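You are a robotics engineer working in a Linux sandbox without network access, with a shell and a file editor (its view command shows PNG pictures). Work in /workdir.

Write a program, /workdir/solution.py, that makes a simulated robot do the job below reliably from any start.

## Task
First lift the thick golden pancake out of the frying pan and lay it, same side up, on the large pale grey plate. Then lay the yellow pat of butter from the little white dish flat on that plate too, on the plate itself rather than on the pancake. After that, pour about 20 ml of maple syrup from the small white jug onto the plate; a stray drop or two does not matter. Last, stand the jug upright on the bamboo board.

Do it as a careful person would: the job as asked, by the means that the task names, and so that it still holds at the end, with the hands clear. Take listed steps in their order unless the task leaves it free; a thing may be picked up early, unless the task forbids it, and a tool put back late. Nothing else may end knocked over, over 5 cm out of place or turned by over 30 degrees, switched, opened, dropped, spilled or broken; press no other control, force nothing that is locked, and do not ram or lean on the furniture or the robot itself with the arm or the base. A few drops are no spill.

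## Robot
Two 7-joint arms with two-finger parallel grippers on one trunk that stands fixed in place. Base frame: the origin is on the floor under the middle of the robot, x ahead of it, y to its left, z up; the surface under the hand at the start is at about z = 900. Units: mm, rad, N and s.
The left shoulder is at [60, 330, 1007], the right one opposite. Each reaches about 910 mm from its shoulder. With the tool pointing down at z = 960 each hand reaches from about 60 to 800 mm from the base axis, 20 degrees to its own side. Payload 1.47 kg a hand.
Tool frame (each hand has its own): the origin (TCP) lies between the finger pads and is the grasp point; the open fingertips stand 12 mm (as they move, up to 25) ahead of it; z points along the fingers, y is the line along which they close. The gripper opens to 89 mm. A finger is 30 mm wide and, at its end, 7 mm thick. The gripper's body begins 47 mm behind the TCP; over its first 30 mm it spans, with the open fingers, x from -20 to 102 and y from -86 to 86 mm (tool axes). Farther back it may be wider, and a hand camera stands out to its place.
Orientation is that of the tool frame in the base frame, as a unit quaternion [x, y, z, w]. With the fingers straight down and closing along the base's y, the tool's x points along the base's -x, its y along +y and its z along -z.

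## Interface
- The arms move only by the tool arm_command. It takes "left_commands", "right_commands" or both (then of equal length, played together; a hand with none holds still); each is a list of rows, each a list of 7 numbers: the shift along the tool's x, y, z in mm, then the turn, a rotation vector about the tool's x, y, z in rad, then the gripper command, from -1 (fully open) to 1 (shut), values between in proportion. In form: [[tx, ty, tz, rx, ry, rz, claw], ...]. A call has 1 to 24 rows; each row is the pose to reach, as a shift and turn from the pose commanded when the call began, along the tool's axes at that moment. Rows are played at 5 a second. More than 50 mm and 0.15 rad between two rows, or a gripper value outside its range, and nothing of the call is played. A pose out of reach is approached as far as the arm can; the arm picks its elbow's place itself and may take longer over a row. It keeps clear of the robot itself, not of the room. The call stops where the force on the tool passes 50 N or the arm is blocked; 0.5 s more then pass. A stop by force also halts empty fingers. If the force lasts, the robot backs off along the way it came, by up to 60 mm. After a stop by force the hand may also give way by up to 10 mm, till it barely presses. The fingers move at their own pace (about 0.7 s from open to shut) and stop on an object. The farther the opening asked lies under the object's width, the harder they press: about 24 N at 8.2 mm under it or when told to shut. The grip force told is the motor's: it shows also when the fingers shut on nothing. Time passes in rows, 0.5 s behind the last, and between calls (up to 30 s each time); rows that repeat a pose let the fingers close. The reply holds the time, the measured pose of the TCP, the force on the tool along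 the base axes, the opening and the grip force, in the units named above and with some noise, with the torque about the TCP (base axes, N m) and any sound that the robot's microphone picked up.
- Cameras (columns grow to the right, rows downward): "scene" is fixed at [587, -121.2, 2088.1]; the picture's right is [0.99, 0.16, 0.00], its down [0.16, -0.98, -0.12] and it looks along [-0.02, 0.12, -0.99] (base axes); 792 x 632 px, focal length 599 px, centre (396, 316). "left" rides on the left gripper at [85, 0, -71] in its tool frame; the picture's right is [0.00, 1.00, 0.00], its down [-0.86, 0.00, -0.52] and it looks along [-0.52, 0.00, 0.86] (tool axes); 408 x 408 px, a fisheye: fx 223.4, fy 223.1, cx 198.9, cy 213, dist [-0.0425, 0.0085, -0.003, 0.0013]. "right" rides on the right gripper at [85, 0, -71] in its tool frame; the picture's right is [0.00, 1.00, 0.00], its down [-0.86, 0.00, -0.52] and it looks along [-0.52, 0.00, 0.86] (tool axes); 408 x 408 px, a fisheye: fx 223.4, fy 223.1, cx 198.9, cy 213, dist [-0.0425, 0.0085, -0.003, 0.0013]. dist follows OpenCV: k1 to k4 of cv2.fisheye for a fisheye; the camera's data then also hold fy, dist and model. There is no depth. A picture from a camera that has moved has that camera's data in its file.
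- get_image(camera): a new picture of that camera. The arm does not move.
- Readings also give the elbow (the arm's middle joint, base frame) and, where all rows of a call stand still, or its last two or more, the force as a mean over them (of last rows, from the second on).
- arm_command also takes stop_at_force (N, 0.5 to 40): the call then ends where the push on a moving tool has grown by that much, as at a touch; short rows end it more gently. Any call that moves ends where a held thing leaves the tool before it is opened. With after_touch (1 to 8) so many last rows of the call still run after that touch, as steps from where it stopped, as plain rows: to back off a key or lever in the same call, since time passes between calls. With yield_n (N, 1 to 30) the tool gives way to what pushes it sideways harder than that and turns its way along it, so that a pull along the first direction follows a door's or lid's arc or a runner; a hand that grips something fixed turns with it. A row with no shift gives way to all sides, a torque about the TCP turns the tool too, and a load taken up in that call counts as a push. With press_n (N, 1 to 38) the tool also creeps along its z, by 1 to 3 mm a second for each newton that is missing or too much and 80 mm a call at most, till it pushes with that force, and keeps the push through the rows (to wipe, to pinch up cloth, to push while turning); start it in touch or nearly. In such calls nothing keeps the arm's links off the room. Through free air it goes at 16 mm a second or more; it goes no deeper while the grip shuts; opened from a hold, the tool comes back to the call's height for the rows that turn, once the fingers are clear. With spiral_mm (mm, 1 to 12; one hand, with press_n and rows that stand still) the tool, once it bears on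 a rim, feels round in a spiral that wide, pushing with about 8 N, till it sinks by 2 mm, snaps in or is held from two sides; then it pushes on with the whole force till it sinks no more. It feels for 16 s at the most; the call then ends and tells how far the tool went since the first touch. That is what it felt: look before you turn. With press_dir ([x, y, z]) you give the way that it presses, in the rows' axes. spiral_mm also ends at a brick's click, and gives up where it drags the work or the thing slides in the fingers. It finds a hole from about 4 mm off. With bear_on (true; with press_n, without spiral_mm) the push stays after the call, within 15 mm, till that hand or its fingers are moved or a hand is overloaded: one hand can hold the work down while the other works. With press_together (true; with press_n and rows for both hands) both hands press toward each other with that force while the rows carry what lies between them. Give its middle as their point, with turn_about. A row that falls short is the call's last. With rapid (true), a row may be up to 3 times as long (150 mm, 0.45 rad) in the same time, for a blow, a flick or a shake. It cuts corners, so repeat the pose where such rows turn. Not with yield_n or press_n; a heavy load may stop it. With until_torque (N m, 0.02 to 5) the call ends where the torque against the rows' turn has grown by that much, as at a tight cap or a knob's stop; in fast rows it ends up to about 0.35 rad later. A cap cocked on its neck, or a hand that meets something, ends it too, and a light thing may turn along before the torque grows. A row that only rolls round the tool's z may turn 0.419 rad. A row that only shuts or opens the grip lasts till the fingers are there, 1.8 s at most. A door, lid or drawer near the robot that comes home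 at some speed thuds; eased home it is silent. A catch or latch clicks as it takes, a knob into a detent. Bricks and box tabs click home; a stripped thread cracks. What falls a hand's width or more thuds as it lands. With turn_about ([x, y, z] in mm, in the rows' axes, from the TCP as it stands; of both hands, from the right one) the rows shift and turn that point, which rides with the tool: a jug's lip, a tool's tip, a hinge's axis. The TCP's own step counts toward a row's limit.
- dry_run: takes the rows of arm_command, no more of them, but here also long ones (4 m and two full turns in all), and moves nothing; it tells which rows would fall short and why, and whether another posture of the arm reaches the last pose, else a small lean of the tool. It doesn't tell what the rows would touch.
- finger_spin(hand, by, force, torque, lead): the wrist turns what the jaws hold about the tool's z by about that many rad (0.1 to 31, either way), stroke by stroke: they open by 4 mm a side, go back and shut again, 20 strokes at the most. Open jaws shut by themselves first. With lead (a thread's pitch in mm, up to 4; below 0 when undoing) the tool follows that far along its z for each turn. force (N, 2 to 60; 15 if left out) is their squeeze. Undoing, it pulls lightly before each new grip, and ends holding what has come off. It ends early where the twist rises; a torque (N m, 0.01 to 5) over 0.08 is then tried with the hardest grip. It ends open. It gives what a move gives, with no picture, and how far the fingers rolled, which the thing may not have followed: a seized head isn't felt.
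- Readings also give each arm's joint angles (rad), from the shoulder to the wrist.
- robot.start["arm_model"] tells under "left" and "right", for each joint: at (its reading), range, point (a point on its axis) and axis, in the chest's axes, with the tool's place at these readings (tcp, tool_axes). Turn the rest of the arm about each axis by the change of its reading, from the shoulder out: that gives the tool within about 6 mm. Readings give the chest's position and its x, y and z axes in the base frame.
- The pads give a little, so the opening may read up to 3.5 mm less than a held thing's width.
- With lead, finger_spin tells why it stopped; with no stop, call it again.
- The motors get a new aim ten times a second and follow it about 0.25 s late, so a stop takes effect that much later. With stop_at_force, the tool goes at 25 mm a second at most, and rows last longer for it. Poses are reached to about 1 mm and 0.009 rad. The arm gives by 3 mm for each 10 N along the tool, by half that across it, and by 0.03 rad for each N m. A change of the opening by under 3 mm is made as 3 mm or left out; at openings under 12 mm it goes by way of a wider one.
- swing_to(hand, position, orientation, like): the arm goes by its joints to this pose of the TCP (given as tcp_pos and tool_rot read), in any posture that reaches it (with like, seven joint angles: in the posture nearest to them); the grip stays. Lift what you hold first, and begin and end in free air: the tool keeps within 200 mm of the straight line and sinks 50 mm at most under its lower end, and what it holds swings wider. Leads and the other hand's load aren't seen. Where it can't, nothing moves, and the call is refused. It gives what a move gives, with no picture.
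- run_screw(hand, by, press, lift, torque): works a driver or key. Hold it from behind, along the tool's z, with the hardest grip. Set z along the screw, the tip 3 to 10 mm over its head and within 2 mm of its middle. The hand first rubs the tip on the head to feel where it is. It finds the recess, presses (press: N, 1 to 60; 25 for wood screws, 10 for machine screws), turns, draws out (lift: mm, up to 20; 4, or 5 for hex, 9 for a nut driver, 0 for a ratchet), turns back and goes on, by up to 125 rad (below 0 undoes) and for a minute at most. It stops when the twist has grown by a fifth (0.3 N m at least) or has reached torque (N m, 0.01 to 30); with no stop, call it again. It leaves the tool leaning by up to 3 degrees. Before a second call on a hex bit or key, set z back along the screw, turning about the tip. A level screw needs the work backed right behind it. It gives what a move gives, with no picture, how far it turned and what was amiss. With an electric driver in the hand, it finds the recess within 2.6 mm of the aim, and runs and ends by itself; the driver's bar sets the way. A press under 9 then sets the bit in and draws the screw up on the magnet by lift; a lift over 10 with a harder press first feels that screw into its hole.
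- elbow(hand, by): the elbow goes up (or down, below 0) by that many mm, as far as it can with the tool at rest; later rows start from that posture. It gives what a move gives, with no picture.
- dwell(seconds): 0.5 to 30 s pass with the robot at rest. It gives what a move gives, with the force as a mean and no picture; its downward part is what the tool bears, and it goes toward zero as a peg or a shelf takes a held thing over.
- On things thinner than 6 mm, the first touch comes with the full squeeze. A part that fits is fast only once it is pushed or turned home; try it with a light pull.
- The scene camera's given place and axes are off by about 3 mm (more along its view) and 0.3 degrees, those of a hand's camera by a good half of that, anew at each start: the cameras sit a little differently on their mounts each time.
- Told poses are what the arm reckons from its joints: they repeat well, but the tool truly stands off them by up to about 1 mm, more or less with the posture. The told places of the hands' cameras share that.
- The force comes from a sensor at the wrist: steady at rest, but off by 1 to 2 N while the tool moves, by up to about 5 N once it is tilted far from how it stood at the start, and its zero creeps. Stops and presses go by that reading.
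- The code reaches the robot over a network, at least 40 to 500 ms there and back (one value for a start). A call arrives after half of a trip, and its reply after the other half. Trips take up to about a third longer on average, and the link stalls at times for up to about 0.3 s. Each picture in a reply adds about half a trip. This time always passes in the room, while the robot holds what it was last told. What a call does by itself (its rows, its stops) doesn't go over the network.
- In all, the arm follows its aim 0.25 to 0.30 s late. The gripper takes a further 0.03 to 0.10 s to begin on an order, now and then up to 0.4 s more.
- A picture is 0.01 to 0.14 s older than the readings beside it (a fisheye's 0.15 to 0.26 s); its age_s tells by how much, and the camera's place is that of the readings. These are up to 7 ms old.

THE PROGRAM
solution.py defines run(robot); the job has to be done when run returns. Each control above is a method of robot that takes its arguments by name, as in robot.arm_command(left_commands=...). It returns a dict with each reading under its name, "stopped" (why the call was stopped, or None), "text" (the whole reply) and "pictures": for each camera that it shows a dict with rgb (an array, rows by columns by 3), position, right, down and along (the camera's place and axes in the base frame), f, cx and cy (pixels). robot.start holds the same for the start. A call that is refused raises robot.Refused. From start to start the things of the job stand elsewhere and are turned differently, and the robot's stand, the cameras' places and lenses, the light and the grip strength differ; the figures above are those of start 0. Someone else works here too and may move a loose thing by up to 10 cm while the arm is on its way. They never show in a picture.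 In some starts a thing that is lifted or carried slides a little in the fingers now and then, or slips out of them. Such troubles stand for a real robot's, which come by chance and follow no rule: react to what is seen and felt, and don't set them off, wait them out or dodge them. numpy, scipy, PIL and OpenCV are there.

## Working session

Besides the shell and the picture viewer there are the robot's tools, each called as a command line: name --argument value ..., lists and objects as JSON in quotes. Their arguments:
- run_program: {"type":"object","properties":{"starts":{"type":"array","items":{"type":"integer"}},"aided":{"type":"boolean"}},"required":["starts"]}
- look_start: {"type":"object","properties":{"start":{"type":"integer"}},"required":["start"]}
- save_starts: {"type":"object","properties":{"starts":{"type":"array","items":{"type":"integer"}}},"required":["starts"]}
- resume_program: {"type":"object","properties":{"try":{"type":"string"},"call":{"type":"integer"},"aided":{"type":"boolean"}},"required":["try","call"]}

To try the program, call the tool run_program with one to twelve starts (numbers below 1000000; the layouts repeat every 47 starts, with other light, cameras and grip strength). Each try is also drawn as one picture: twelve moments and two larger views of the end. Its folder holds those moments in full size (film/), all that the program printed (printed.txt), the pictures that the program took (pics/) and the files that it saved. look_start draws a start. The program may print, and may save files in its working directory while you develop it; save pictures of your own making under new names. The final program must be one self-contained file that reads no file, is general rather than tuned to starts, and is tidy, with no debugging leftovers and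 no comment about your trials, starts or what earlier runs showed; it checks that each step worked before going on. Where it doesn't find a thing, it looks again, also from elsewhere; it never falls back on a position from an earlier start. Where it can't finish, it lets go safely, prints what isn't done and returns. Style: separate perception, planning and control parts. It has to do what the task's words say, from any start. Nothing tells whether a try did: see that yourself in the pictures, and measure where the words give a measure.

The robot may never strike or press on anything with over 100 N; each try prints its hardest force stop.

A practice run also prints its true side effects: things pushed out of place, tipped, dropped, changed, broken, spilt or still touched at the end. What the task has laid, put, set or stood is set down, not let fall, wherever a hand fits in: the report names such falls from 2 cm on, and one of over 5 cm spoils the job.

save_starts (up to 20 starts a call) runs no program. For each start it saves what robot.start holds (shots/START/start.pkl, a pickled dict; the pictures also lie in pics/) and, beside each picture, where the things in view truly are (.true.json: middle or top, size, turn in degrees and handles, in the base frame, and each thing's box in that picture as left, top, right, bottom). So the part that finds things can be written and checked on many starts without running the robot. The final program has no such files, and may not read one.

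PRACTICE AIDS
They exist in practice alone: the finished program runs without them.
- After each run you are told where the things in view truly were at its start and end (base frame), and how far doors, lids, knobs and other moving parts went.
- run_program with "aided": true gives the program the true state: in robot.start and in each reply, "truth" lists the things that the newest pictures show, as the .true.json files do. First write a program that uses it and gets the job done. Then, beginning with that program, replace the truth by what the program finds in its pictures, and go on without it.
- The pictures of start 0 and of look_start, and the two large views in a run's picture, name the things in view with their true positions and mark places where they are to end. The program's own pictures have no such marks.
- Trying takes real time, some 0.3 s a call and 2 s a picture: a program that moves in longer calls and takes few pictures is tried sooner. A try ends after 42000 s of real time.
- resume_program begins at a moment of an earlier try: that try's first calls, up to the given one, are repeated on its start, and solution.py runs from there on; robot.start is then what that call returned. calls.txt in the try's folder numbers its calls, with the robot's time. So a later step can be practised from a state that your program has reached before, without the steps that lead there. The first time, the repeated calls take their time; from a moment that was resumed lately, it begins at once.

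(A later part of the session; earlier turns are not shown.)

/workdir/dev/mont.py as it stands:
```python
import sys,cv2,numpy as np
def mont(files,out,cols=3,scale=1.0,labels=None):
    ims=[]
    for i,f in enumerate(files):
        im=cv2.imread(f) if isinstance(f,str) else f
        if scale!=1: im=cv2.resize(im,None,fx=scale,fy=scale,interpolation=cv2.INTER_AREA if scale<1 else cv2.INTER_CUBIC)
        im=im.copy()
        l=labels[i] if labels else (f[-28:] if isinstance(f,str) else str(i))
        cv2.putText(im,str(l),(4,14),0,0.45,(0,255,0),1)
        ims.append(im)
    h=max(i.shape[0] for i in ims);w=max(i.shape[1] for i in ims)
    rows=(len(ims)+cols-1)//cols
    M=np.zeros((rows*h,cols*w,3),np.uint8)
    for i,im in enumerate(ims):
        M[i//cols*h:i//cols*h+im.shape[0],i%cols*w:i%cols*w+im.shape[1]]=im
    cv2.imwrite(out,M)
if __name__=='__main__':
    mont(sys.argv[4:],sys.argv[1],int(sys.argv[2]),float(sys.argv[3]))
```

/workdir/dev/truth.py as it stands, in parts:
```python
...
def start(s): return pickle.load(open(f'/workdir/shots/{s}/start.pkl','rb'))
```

```bash
cd /workdir; cat > dev/lib0.py <<'E'
import pickle, numpy as np, cv2
from scipy.spatial.transform import Rotation as Rot
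def frame(yaw, lean=0.0):
    """tool x toward yaw (horizontal), z down leaning toward yaw by lean"""
    s=np.array([np.cos(yaw),np.sin(yaw),0]);u=np.array([0,0,1.])
    z=-u*np.cos(lean)+s*np.sin(lean);x=s*np.cos(lean)+u*np.sin(lean)
    return np.column_stack([x,np.cross(z,x),z])
class B:
    def __init__(s,robot):
        s.r=robot;s.last=robot.start;s.grip={'left':-1,'right':-1};s.n=0
    def pose(s,h): return np.array(s.last[h+'_tcp_pos']),Rot.from_quat(s.last[h+'_tool_rot']).as_matrix()
    def rows(s,h,p,R,step=40,turn=0.12):
        p0,R0=s.pose(h)
        if R is None:R=R0
        d=R0.T@(np.array(p,float)-p0);w=Rot.from_matrix(R0.T@R).as_rotvec()
        n=int(max(1,np.ceil(np.linalg.norm(d)/step),np.ceil(np.linalg.norm(w)/turn)))
        return [[*map(float,d*k/n),*map(float,w*k/n),s.grip[h]] for k in range(1,n+1)]
    def move(s,h,p,R=None,step=40,turn=0.12,**kw):
        while True:
            rows=s.rows(h,p,R,step,turn)
            s.last=s.r.arm_command(**{h+'_commands':rows[:24]},**kw)
            if s.last['stopped']: print('STOP',s.last['stopped']);return s.last
            if len(rows)<=24:return s.last
    def swing(s,h,p,R,like=None):
        kw={'like':like} if like is not None else {}
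        s.last=s.r.swing_to(hand=h,position=list(map(float,p)),orientation=Rot.from_matrix(R).as_quat().tolist(),**kw)
        return s.last
    def jaw(s,h,gap,n=1):
        s.grip[h]=float(np.clip(1-2*gap/89,-1,1))
        s.last=s.r.arm_command(**{h+'_commands':[[0]*6+[s.grip[h]]]*n});return s.last
    def pic(s,c,tag=''):
        o=s.r.get_image(camera=c);p=o['pictures'][c]
        p=dict(p);p['truth']=o.get('truth');p['read']={k:v for k,v in s.last.items() if k not in('pictures','text','truth')}
        pickle.dump(p,open(f'p{s.n:03d}_{c}_{tag}.pkl','wb'));s.n+=1
        return p
    def cam(s,h,target,yaw,lean,dist):
        R=frame(yaw,lean);c=np.array(target)-R@np.array([-.35,0,.937])*dist
        return c-R@np.array([85,0,-71]),R
def things(o):
    t=o['truth'];T={}
    if isinstance(t,dict): t=t.get('things',t)
    for x in t:T.setdefault(x['name'],{}).update(x)
    return T
E
cat dev/lib0.py > solution.py; cat >> solution.py <<'E'
def run(robot):
    b=B(robot);print(robot.start['truth']);T=things(robot.start)
    print(b.swing('left',[400,350,1200],frame(0),[0,0,0,1.4,0,1.4,0])['text'])
    print(b.swing('right',[400,-300,1200],frame(0),[0,0,0,1.4,0,1.4,0])['text'])
    b.pic('scene');b.pic('left');b.pic('right')
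    c=np.array(T['butter pat']['centre'])
    for yaw,lean,d in [(0,.3,200),(0,0,150),(0.8,0,150),(-0.8,0,150)]:
        o=b.move('left',*b.cam('left',c,yaw,lean,d));b.pic('left','butter')
    print(o['text'],o.keys(),o['pictures'].keys())
    b.move('left',[450,350,1150],frame(0,.5))
    c=np.array(T['golden pancake']['centre'])
    for yaw,lean,d in [(0,.6,260),(0,.6,180),(0,1.1,220),(0.7,1.1,220),(-0.7,1.1,220)]:
        o=b.move('left',*b.cam('left',c,yaw,lean,d));b.pic('left','cake');print(o['left_tcp_pos'],b.cam('left',c,yaw,lean,d)[0],o['left_joint angles'])
    b.move('left',[450,350,1150],frame(0,.5))
    c=np.array(T['syrup jug']['centre'])
    for yaw,lean,d in [(0,.35,240),(0,-.5,220),(0.8,-.5,220),(1.57,-.5,220),(1.57,.35,210),(0,.35,210),(-0.8,-.5,220),(-1.57,-.5,220)]:
        p,R=b.cam('right',c,yaw,lean,d);p[2]=max(p[2],1020)
        o=b.move('right',p,R);b.pic('right','jug');print(o['right_tcp_pos'],p,o['right_joint angles'])
E
```

```text
(no output)
```

run_program --starts '[0]' --aided true

```text
start 0: the program ran to its end; ended at 51 s after 41 calls; force stops 0; side effects: none; picture: runs/003_start0/film.png
truly, at the start (base frame, mm): golden pancake middle [749.0, 359.0, 960.0]; serving plate middle [374.0, 162.0, 912.0], turned 180.0 degrees; butter pat middle [370.0, 350.0, 914.0]; syrup jug middle [439.0, -214.0, 940.0], turned -90.0 degrees; bamboo board top [662.0, -160.0, 918.0], turned -90.0 degrees; bamboo board middle [662.0, -160.0, 909.0], turned -90.0 degrees; top kitchen unit drawer middle [497.0, -92.0, 778.0], slid to 0.0 (shut 0.0, open 475.0); fork middle [650.0, -202.0, 929.0], turned -2.0 degrees; butter dish middle [370.0, 350.0, 910.0], turned -90.0 degrees; spoon middle [650.0, -245.0, 927.0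], turned 1.0 degrees
truly, at the end (base frame, mm): golden pancake middle [749.0, 359.0, 960.0]; serving plate middle [367.0, 105.0, 912.0], turned 179.0 degrees; butter pat middle [370.0, 350.0, 914.0]; syrup jug middle [439.0, -214.0, 940.0], turned -90.0 degrees; bamboo board top [662.0, -160.0, 918.0], turned -90.0 degrees; butter dish middle [370.0, 350.0, 910.0], turned -90.0 degrees; front right knob middle [577.0, 365.0, 916.0], turned to 0.0 degrees (shut 0.0, open 160.0); fork middle [650.0, -202.0, 929.0], turned -2.0 degrees; spoon middle [650.0, -245.0, 927.0], turned 1.0 degrees; back right knob middle [577.0, 445.0, 916.0], turned to 0.0 degrees (shut 0.0, open 160.0); bamboo board middle [662.0, -160.0, 909.0], turned -90.0 degrees; back left knob middle [577.0, 525.0, 916.0], turned to 0.0 degrees (shut 0.0, open 160.0); small dark pancake middle [592.0, -528.0, 929.0]; cooling rack middle [650.0, -525.0, 908.0], turned -88.0 degrees; front left knob middle [577.0, 605.0, 916.0], turned to 0.0 degrees (shut 0.0, open 160.0); large dark pancake middle [706.0, -522.0, 931.0]
truly, parts that move: top kitchen unit drawer slides from 0 (shut) to 475 (open) mm: 0 at the start, 0 to 0 on the way, 0 at the end; front right knob turns from 0 (shut) to 160 (open) degrees: 0 at the start, 0 to 0 on the way, 0 at the end; back right knob turns from 0 (shut) to 160 (open) degrees: 0 at the start, 0 to 0 on the way, 0 at the end; back left knob turns from 0 (shut) to 160 (open) degrees: 0 at the start, 0 to 0 on the way, 0 at the end; front left knob turns from 0 (shut) to 160 (open) degrees: 0 at the start, 0 to 0 on the way, 0 at the end; oven temperature dial turns from 0 (shut) to 260 (open) degrees: 0 at the start, 0 to 0 on the way, 0 at the end
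, -0.824]
left_elbow: [-78.0, 353.1, 1269.1]
right_tcp_pos: [400.3, -300.2, 1200.0]
right_tool_rot: [1.0, 0.002, 0.0, -0.001]
right_force: [0.2, -0.1, -0.1]
right_ft_torque: [0.01, 0.03, 0.0]
right_finger_gap: 88.8
right_grasp_force: 0.1
right_joint angles: [0.106, -0.358, -0.014, 1.719, -0.003, 1.78, 0.089]
right_elbow: [6.8, -336.0, 1300.0]
left joints allow a turn about the tool's z of: [3.491, -5.411]
chest position: [-0.0, 0.2, 1007.1]
chest axes: [[1.0, 0.0, 0.0], [0.0, 1.0, 0.0], [0.0, 0.0, 1.0]] dict_keys(['stopped', 'text', 'clock', 'left_tcp_pos', 'left_tool_rot', 'left_force', 'left_ft_torque', 'left_finger_gap', 'left_grasp_force', 'left_joint angles', 'left_elbow', 'right_tcp_pos', 'right_tool_rot', 'right_force', 'right_ft_torque', 'right_finger_gap', 'right_grasp_force', 'right_joint angles', 'right_elbow', "left joints allow a turn about the tool's z of", 'chest position', 'chest axes', 'truth', 'pictures']) dict_keys([])
[657.8, 359.1, 1107.9] [ 656.48342993  359.         1105.85728869] [-0.059, -0.021, 0.002, 1.908, 0.056, 0.653, -0.094]
[675.1, 359.0, 1028.5] [ 675.69963252  359.         1028.18014174] [-0.054, 0.089, 0.003, 2.012, 0.058, 0.436, -0.089]
[624.6, 359.8, 1013.8] [ 624.93346839  359.         1014.16932097] [1.611, -0.267, -1.532, 2.519, 0.379, -0.527, -0.543]
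[654.1, 279.9, 1014.2] [ 654.10868259  279.07414594 1014.16932097] [3.019, -0.74, -2.258, 1.625, 1.393, -1.414, -1.103]
[653.6, 437.3, 1014.1] [ 654.10868259  438.92585406 1014.16932097] [1.475, -0.979, -1.607, 2.089, 0.002, 0.379, -1.206]
[385.2, -214.0, 1084.8] [ 385.29551268 -214.         1084.20777525] [0.161, -0.737, 0.192, 2.423, 0.019, 1.121, 0.325]
[497.6, -213.8, 1062.3] [ 496.76890679 -214.         1062.43191172] [0.11, 0.358, 0.12, 1.29, 0.072, 1.974, 0.246]
[478.3, -172.5, 1062.4] [ 479.24798495 -172.55912285 1062.43191172] [0.243, 0.325, 0.276, 1.351, -0.232, 1.958, -0.314]
[439.0, -156.5, 1061.7] [ 439.04600292 -156.23111152 1062.43191172] [0.279, 0.009, 0.384, 1.778, -0.391, 1.67, -0.885]
[439.6, -267.3, 1055.3] [ 438.95705486 -267.92902634 1054.20158131] [0.12, -0.344, -0.136, 2.166, 0.311, 1.325, -1.656]
[384.5, -214.5, 1054.3] [ 385.07095656 -214.         1054.20158131] [-0.218, -0.845, 0.473, 2.508, 0.33, 1.08, 0.068]
[479.4, -255.5, 1062.1] [ 479.24798495 -255.44087715 1062.43191172] [-0.492, 0.113, 0.497, 1.662, 0.302, 1.738, 0.806]
[439.3, -271.4, 1062.2] [ 439.04600292 -271.76888848 1062.43191172] [-0.637, -0.36, 0.412, 2.145, 0.63, 1.484, 1.206]
```

```bash
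cd /workdir; ls runs/003_start0 runs/003_start0/*/; head -c 5000 runs/003_start0/printed.txt; cat runs/003_start0/calls.txt | cut -c1-200 | head -20; python3 dev/mont.py /tmp/m.png 3 1.5 $(ls runs/003_start0/pics/*left.png | tail -9); python3 dev/mont.py /tmp/m2.png 3 1.5 $(ls runs/003_start0/pics/*right.png | tail -9)
```

```text
runs/003_start0:
calls.txt
film
film.png
p000_scene_.pkl
p001_left_.pkl
p002_right_.pkl
p003_left_butter.pkl
p004_left_butter.pkl
p005_left_butter.pkl
p006_left_butter.pkl
p007_left_cake.pkl
p008_left_cake.pkl
p009_left_cake.pkl
p010_left_cake.pkl
p011_left_cake.pkl
p012_right_jug.pkl
p013_right_jug.pkl
p014_right_jug.pkl
p015_right_jug.pkl
p016_right_jug.pkl
p017_right_jug.pkl
p018_right_jug.pkl
p019_right_jug.pkl
pics
printed.txt
solution.py

runs/003_start0/film/:
00_0s.png
01_7s.png
02_7s.png
03_12s.png
04_18s.png
05_24s.png
06_24s.png
07_29s.png
08_36s.png
09_42s.png
10_49s.png
11_51s.png

runs/003_start0/pics/:
000_left.json
000_left.png
000_right.json
000_right.png
000_scene.json
000_scene.png
004_scene.json
004_scene.png
005_left.json
005_left.png
006_right.json
006_right.png
008_left.json
008_left.png
010_left.json
010_left.png
013_left.json
013_left.png
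015_left.json
015_left.png
019_left.json
019_left.png
021_left.json
021_left.png
024_left.json
024_left.png
026_left.json
026_left.png
029_left.json
029_left.png
032_right.json
032_right.png
035_right.json
035_right.png
037_right.json
037_right.png
039_right.json
039_right.png
042_right.json
042_right.png
044_right.json
044_right.png
047_right.json
047_right.png
049_right.json
049_right.png
[{'name': 'golden pancake', 'centre': [749.0, 359.0, 960.0], 'corners': [[783.0, 386.0, 950.0], [735.0, 399.0, 950.0], [709.0, 342.0, 972.0], [771.0, 317.0, 950.0]], 'top_z': 977.0}, {'name': 'serving plate', 'centre': [374.0, 162.0, 912.0], 'size': [234.0, 234.0, 25.0], 'yaw': 180.0, 'tilt': 0, 'foot_top_z': [900.0, 925.0]}, {'name': 'butter pat', 'centre': [370.0, 350.0, 914.0], 'corners': [[384.0, 340.0, 914.0], [382.0, 362.0, 914.0], [356.0, 359.0, 914.0], [358.0, 338.0, 914.0]], 'top_z': 919.0}, {'name': 'syrup jug', 'centre': [439.0, -214.0, 940.0], 'size': [92.0, 60.0, 80.0], 'yaw': -90.0, 'tilt': 0, 'foot_top_z': [900.0, 980.0], 'handles': [[439.0, -256.0, 951.0]]}, {'name': 'bamboo board', 'top': [662.0, -160.0, 918.0], 'size': [480.0, 270.0], 'yaw': -90.0}, {'name': 'bamboo board', 'centre': [662.0, -160.0, 909.0], 'size': [500.0, 290.0, 18.0], 'yaw': -90.0, 'tilt': 0, 'foot_top_z': [900.0, 918.0]}, {'name': 'top kitchen unit drawer', 'centre': [497.0, -92.0, 778.0], 'handles': [[252.0, -92.0, 796.0]], 'moves': 'slides', 'axis': [-1.0, 0.0, 0.0], 'now': 0.0, 'shut_open': [0.0, 475.0]}, {'name': 'fork', 'centre': [650.0, -202.0, 929.0], 'size': [195.0, 25.0, 22.0], 'yaw': -2.0, 'tilt': 0, 'foot_top_z': [918.0, 940.0], 'handles': [[623.0, -201.0, 925.0]]}, {'name': 'butter dish', 'centre': [370.0, 350.0, 910.0], 'size': [100.0, 98.0, 20.0], 'yaw': -90.0, 'tilt': 0, 'foot_top_z':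 [900.0, 920.0]}, {'name': 'spoon', 'centre': [650.0, -245.0, 927.0], 'size': [189.0, 39.0, 18.0], 'yaw': 1.0, 'tilt': 0, 'foot_top_z': [918.0, 936.0], 'handles': [[624.0, -246.0, 926.0]]}]
clock: 3.4
left_tcp_pos: [399.8, 350.4, 1200.2]
left_tool_rot: [1.0, 0.002, -0.001, 0.003]
left_force: [0.1, 0.0, 0.4]
left_ft_torque: [0.02, -0.01, 0.0]
left_finger_gap: 88.8
left_grasp_force: 0.0
left_joint angles: [-0.038, -0.36, -0.017, 1.719, -0.002, 1.784, -0.052]
left_elbow: [6.0, 328.9, 1299.9]
right_tcp_pos: [391.6, -3.0, 1168.8]
right_tool_rot: [0.0, 1.0, 0.0, 0.0]
right_force: [0.1, 0.1, 0.0]
right_ft_torque: [-0.02, 0.0, 0.01]
right_finger_gap: 88.8
right_grasp_force: 0.0
right_joint angles: [0.712, 0.021, 0.068, 1.435, -0.002, 1.688, -2.361]
right_elbow: [102.1, -288.9, 1299.0]
chest position: [-0.0, 0.2, 1007.1]
chest axes: [[1.0, 0.0, 0.0], [0.0, 1.0, 0.0], [0.0, 0.0, 1.0]]
clock: 6.9
left_tcp_pos: [399.7, 350.1, 1199.7]
left_tool_rot: [1.0, 0.0, -0.001, 0.002]
left_force: [-0.1, 0.3, 0.0]
left_ft_torque: [-0.03, -0.03, 0.0]
left_finger_gap: 88.8
left_grasp_force: 0.1
left_joint angles: [-0.037, -0.36, -0.017, 1.721, -0.002, 1.782, -0.054]
left_elbow: [6.0, 328.9, 1299.9]
right_tcp_pos: [400.2, -300.4, 1200.0]
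right_tool_rot: [1.0, 0.001, 0.0, -0.001]
right_force: [0.1, 0.1, 0.0]
right_ft_torque: [-0.02, 0.02, 0.01]
right_finger_gap: 88.8
right_grasp_force: 0.1
right_joint angles: [0.106, -0.358, -0.014, 1.719, -0.003, 1.78, 0.089]
right_elbow: [6.8, -336.0, 1300.0]
chest position: [-0.0, 0.2, 1007.1]
chest axes: [[1.0, 0.0, 0.0], [0.0, 1.0, 0.0], [0.0, 0.0, 1.0]]
clock: 15.6
left_tcp_pos: [346.8, 374.1, 983.6]
left_tool_rot: [0.921, -0.388, 0.002, 0.001]
left_force: [0.1, 0.1, -0.1]
left_ft_torque: [-0.01, 0.02, 0.0]
left_finger_gap: 88.8
left_grasp_force: 0.1
left_joint angles: [0.093, -0.663, -0.204, 2.56, -0.129, 1.236, -0.824]
left_elbow: [-78.0, 353.1, 1269.1]
right_tcp_pos: [400.3, -300.2, 1200.0]
right_tool_rot: [1.0, 0.002, 0.0, -0.001]
right_force: [0.2, -0.1, -0.1]
right_ft_torque: [0.01, 0.03, 0.0]
right_finger_gap: 88.8
right_grasp_force: 0.1
right_joint angles: [0.106, -0.358, -0.014, 1.719, -0.003, 1.78, 0.089]
right_elbow: [6.8, -336.0, 1300.0]
left joints allow a turn about the tool's z of: [3.491, -5.411]
chest position: [-0.0, 0.2, 1007.1]
chest axes: [[1.0, 0.0, 0.0], [0.0, 1.0, 0.0], [0.0, 0.0, 1.0]] dict_keys(['stopped', 'text', 'clock', 'left_tcp_pos', 'left_tool_rot', 'left_force', 'left_ft_torque', 'left_finger_gap', 'left_grasp_force', 'left_joint angles', 'left_elbow', 'right_tcp_pos', 'right_tool_rot', 'right_force', 'right_ft_torque', 'right_finger_gap', 'right_grasp_force', 'right_joint angles', 'right_elbow', "left joints allow a turn about the tool's z of", 'chest position', 'chest axes', 'truth', 'pictures']) dict_keys([])
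[657.8, 359.1, 1107.9] [ 656.48342993  359.         1105.85728869] [-0.059, -0.021, 0.002, 1.908, 0.056, 0.653, -0.094]
[675.1, 359.0, 1028.5] [ 675.69963252  359.         1028.18014174] [-0.054, 0.089, 0.003, 2.012, 0.058, 0.436, -0.089]
[624.6, 359.8, 1013.8] [ 624.93346839  359.         1014.16932097] [1.611, -0.267, -1.532, 2.519, 0.379, -0.527, -0.543]
[654.1, 279.9, 1014.2] [ 654.10868259  279.07414594 1014.16932097] [3.019, -0.74, -2.258, 1.625, 1.393, -1.414, -1.103]
[653.6, 437.3, 1014.1] [ 654.10868259  438.92585406 1014.16932097] [1.475, -0.979, -1.607, 2.089, 0.002, 0.379, -1.206]
[385.2, -214.0, 1084.8] [ 385.29551268 -214.         1084.20777525] [0.161, -0.737, 0.192, 2.423, 0.019, 1.121, 0.325]
[497.6, -213.8, 1062.3] [ 496.76890679 -214.         1062.43191171 3.4 s swing_to
2 6.9 s swing_to
3 7.0 s get_image
4 7.1 s get_image
5 7.1 s get_image
6 8.8 s arm_command
7 8.8 s get_image
8 10.0 s arm_command
9 10.1 s get_image
10 12.1 s arm_command
11 12.2 s get_image
12 15.6 s arm_command
13 15.6 s get_image
14 17.8 s arm_command
15 19.6 s arm_command
16 19.7 s get_image
17 20.9 s arm_command
18 20.9 s get_image
19 23.6 s arm_command
20 23.6 s get_image
```

View /workdir/runs/003_start0/film.png

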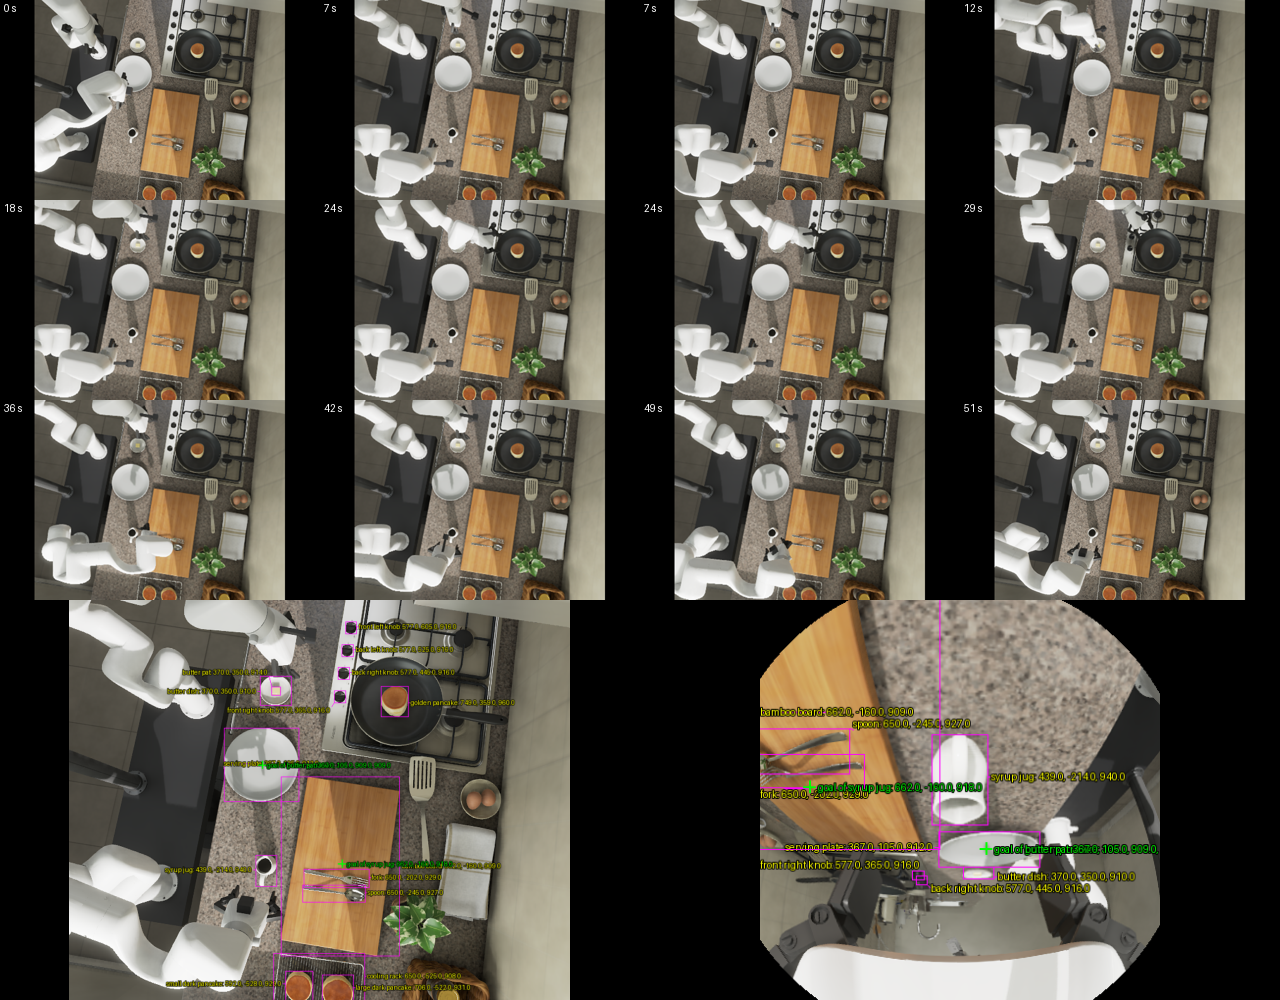

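View /tmp/m.png

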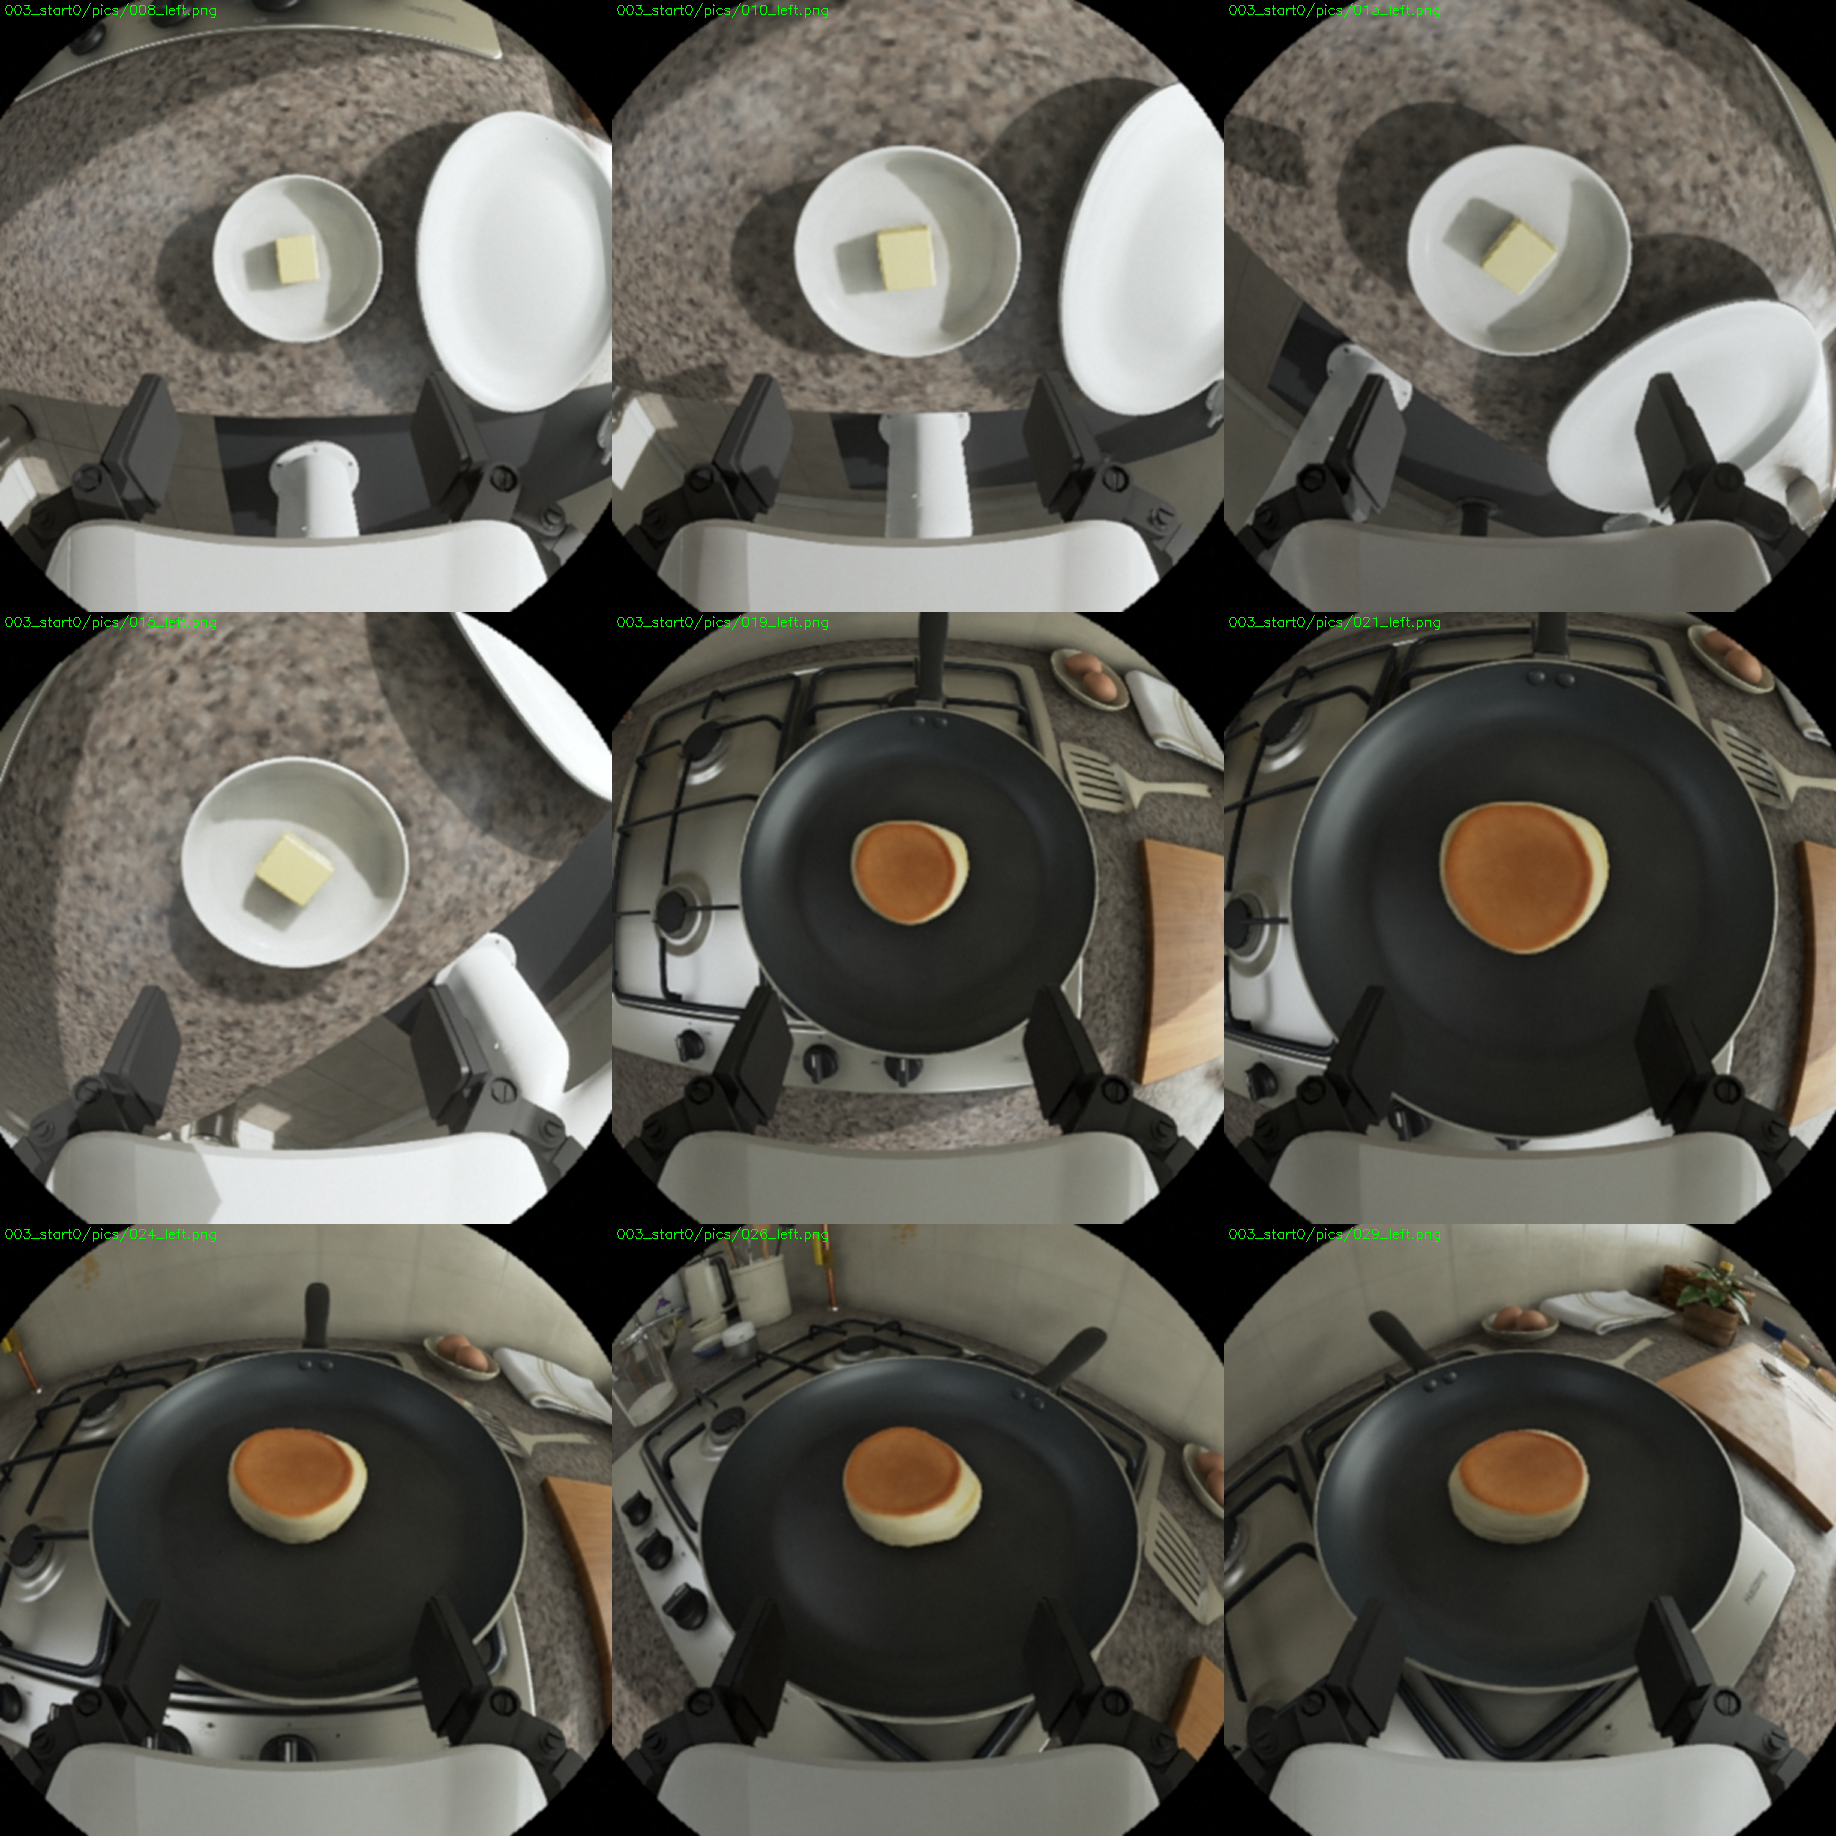

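View /tmp/m2.png

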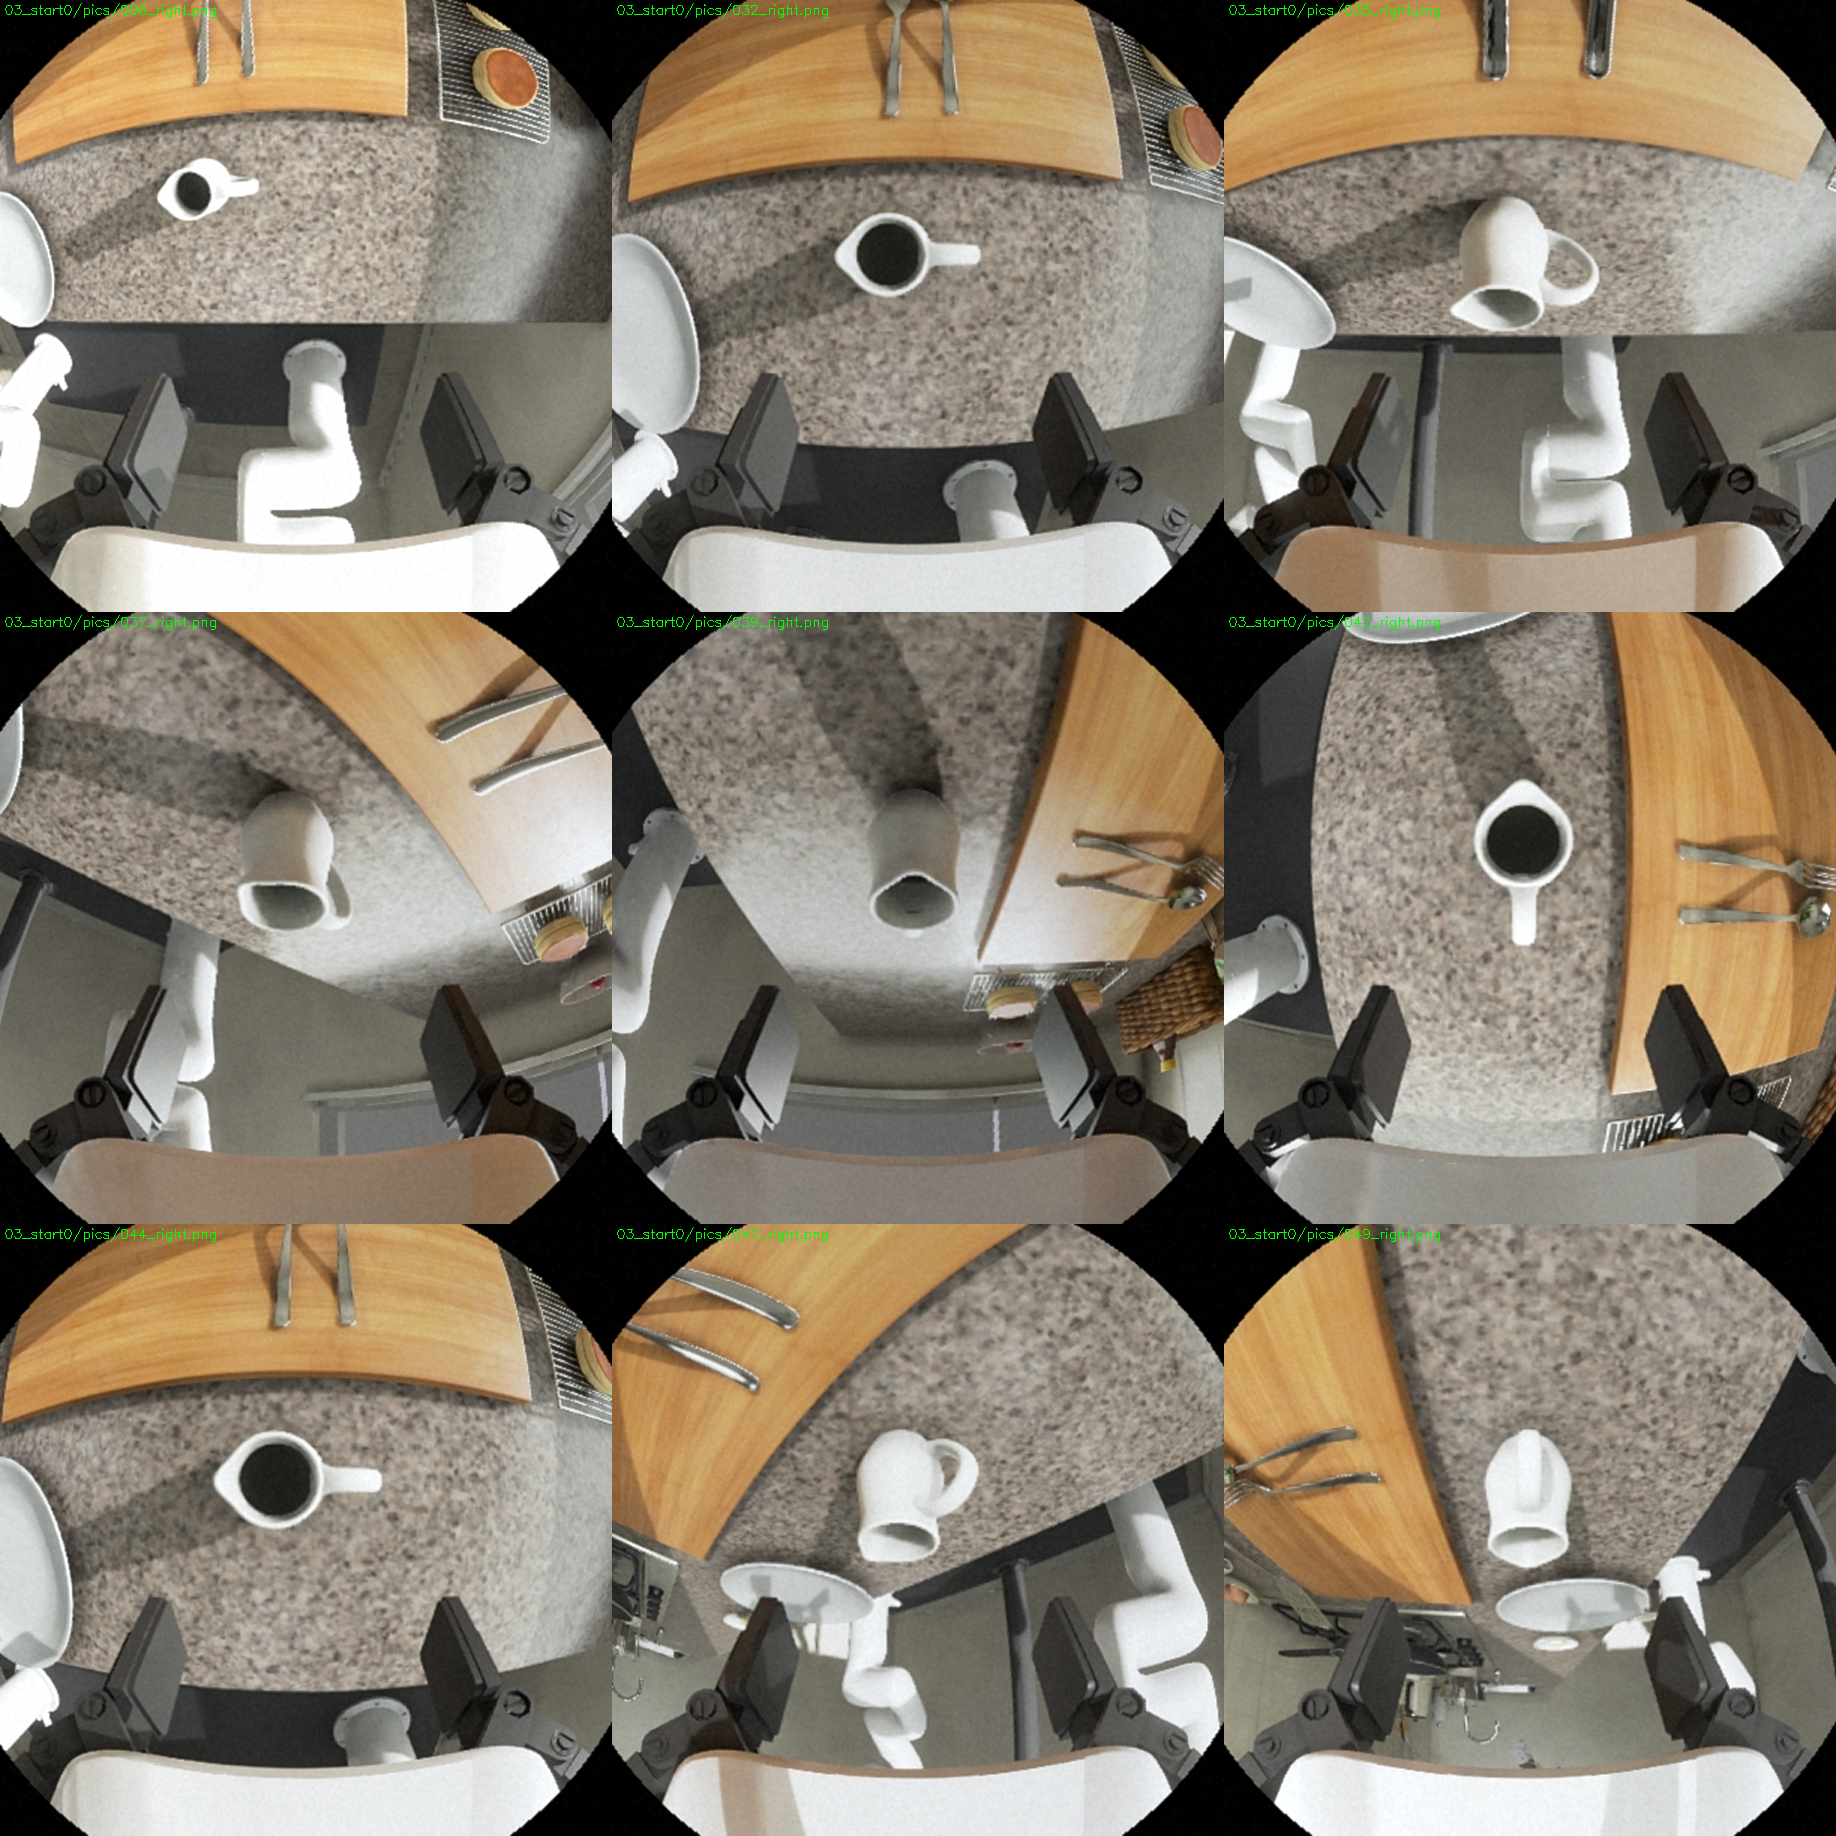

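```bash
cd /workdir; cat > dev/cam.py <<'E'
import numpy as np,cv2,pickle,glob,json
class View:
    def __init__(s,p):
        s.p=p;s.rgb=np.asarray(p['rgb']);s.c=np.array(p['position'],float)
        s.R=np.array([p['right'],p['down'],p['along']],float)
        s.f=np.array([p['f'],p.get('fy',p['f'])]);s.m=np.array([p['cx'],p['cy']]);s.k=p.get('dist') if p.get('model')=='fisheye' else None
    def proj(s,P):
        q=(np.asarray(P,float)-s.c)@s.R.T
        if s.k is None: return q[...,:2]/q[...,2:]*s.f+s.m
        r=np.hypot(q[...,0],q[...,1])+1e-9;t=np.arctan2(r,q[...,2]);k=s.k
        td=t*(1+k[0]*t**2+k[1]*t**4+k[2]*t**6+k[3]*t**8)
        return q[...,:2]*(td/r)[...,None]*s.f+s.m
    def ray(s,uv):
        q=(np.asarray(uv,float)-s.m)/s.f
        if s.k is None: d=np.concatenate([q,np.ones_like(q[...,:1])],-1)
        else:
            td=np.linalg.norm(q,axis=-1)+1e-9;t=td.copy();k=s.k
            for _ in range(10): t=td/(1+k[0]*t**2+k[1]*t**4+k[2]*t**6+k[3]*t**8)
            d=np.concatenate([q*(np.sin(t)/td)[...,None],np.cos(t)[...,None]],-1)
        d=d@s.R;return d/np.linalg.norm(d,axis=-1,keepdims=True)
    def at(s,uv,z):
        d=s.ray(uv);return s.c+d*((z-s.c[2])/d[...,2])[...,None]
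    def plane(s,o,a,b,half,res):
        g=np.arange(-half,half,res);A,Bq=np.meshgrid(g,g)
        P=np.array(o,float)+A[...,None]*np.array(a)+Bq[...,None]*np.array(b)
        uv=s.proj(P).astype(np.float32)
        return cv2.remap(s.rgb,uv[...,0],uv[...,1],cv2.INTER_CUBIC)[...,::-1].copy()
def grid(im,half,res,step=10):
    o=im.copy()
    for v in np.arange(-(half//step)*step,half,step):
        i=int(round((v+half)/res));c=(0,0,255) if v==0 else (255,200,0)
        cv2.line(o,(i,0),(i,im.shape[0]),c,1);cv2.line(o,(0,i),(im.shape[1],i),c,1)
    return cv2.addWeighted(o,.35,im,.65,0)
def load(pat): return [View(pickle.load(open(f,'rb'))) for f in sorted(glob.glob('/workdir/'+pat))]
def loadpng(f):
    p=json.load(open(f[:-4]+'.json'));p['rgb']=cv2.imread(f)[...,::-1].copy();return p
E
cd dev; python3 - <<'E'
from cam import *;from mont import mont
J=load('runs/003_start0/*jug.pkl');C=load('runs/003_start0/*cake.pkl');Bu=load('runs/003_start0/*butter.pkl')
h,r=60,.2
ims=[grid(J[5].plane([439,-214,980],[0,-1,0],[-1,0,0],h,r),h,r),
grid(J[1].plane([439,-214,940],[0,-1,0],[0,0,-1],h,r),h,r),
grid(J[3].plane([439,-200,940],[1,0,0],[0,0,-1],h,r),h,r),
grid(C[1].plane([749,359,960],[0,-1,0],[-1,0,0],h,r),h,r),
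grid(C[0].plane([749,359,960],[0,-1,0],[-1,0,0],h,r),h,r),
grid(Bu[0].plane([370,350,919],[0,-1,0],[-1,0,0],h,r),h,r)]
mont(ims,'/tmp/m.png',3)
print(C[0].c,C[1].c,J[1].c,J[5].c)
for v in load('runs/003_start0/*.pkl'):
    print(v.p['read']['clock'],[t['centre'] for t in v.p['truth'] if t['name']=='serving plate'],v.p['read']['left_tcp_pos'],v.p['read']['left_force'],v.p['read']['right_force'])
E
```

```text
[ 687.3  358.7 1213.3] [ 704.5  358.3 1134.3] [ 606.1 -213.  1084.2] [ 440.3 -214.4 1149.5]
6.9 [[374.0, 162.0, 912.0]] [399.7, 350.1, 1199.7] [-0.1, 0.3, 0.0] [0.1, 0.1, 0.0]
6.9 [[374.0, 162.0, 912.0]] [399.7, 350.1, 1199.7] [-0.1, 0.3, 0.0] [0.1, 0.1, 0.0]
6.9 [[374.0, 162.0, 912.0]] [399.7, 350.1, 1199.7] [-0.1, 0.3, 0.0] [0.1, 0.1, 0.0]
8.8 [[374.0, 162.0, 912.0]] [321.5, 350.6, 1020.9] [0.3, 0.0, 0.2] [0.2, -0.1, -0.2]
10.0 [[374.0, 162.0, 912.0]] [338.3, 350.1, 983.8] [0.1, -0.1, 0.2] [0.1, -0.1, -0.1]
12.1 [[368.0, 115.0, 912.0]] [347.4, 326.3, 983.6] [-0.1, -0.1, -0.2] [0.2, -0.1, -0.1]
15.6 [[367.0, 105.0, 912.0]] [346.8, 374.1, 983.6] [0.1, 0.1, -0.1] [0.2, -0.1, -0.1]
19.6 [[367.0, 105.0, 912.0]] [657.8, 359.1, 1107.9] [0.9, -0.1, 1.4] [0.2, 0.1, -0.1]
20.9 [[367.0, 105.0, 912.0]] [675.1, 359.0, 1028.5] [0.7, -0.2, 0.7] [0.3, 0.2, -0.2]
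23.6 [[367.0, 105.0, 912.0]] [624.6, 359.8, 1013.8] [0.9, 0.4, 1.0] [0.3, 0.3, -0.3]
26.2 [[367.0, 105.0, 912.0]] [654.1, 279.9, 1014.2] [1.4, -0.4, 0.7] [0.2, 0.2, -0.1]
29.2 [[367.0, 105.0, 912.0]] [653.6, 437.3, 1014.1] [0.9, 0.7, 1.0] [-0.2, 0.0, -0.2]
33.7 [[367.0, 105.0, 912.0]] [451.2, 350.3, 1151.4] [0.6, -0.2, 0.0] [-0.3, -0.1, 0.9]
36.1 [[367.0, 105.0, 912.0]] [451.6, 350.7, 1151.7] [1.0, -0.1, 0.2] [0.7, 0.9, -1.4]
38.1 [[367.0, 105.0, 912.0]] [451.6, 350.5, 1151.7] [0.9, -0.2, 0.3] [0.6, 0.8, -1.4]
40.2 [[367.0, 105.0, 912.0]] [451.6, 350.6, 1151.7] [1.0, -0.1, 0.3] [0.2, 0.8, -0.9]
42.5 [[367.0, 105.0, 912.0]] [451.6, 350.6, 1151.6] [0.6, -0.4, 0.4] [0.5, 0.3, 0.5]
45.9 [[367.0, 105.0, 912.0]] [451.6, 350.5, 1151.7] [0.8, -0.3, 0.4] [0.5, -0.4, 0.8]
48.8 [[367.0, 105.0, 912.0]] [451.7, 350.5, 1151.7] [0.7, -0.4, 0.2] [1.0, 0.9, -0.9]
50.8 [[367.0, 105.0, 912.0]] [451.7, 350.5, 1151.6] [0.9, -0.4, 0.0] [1.1, 0.5, 0.9]
```

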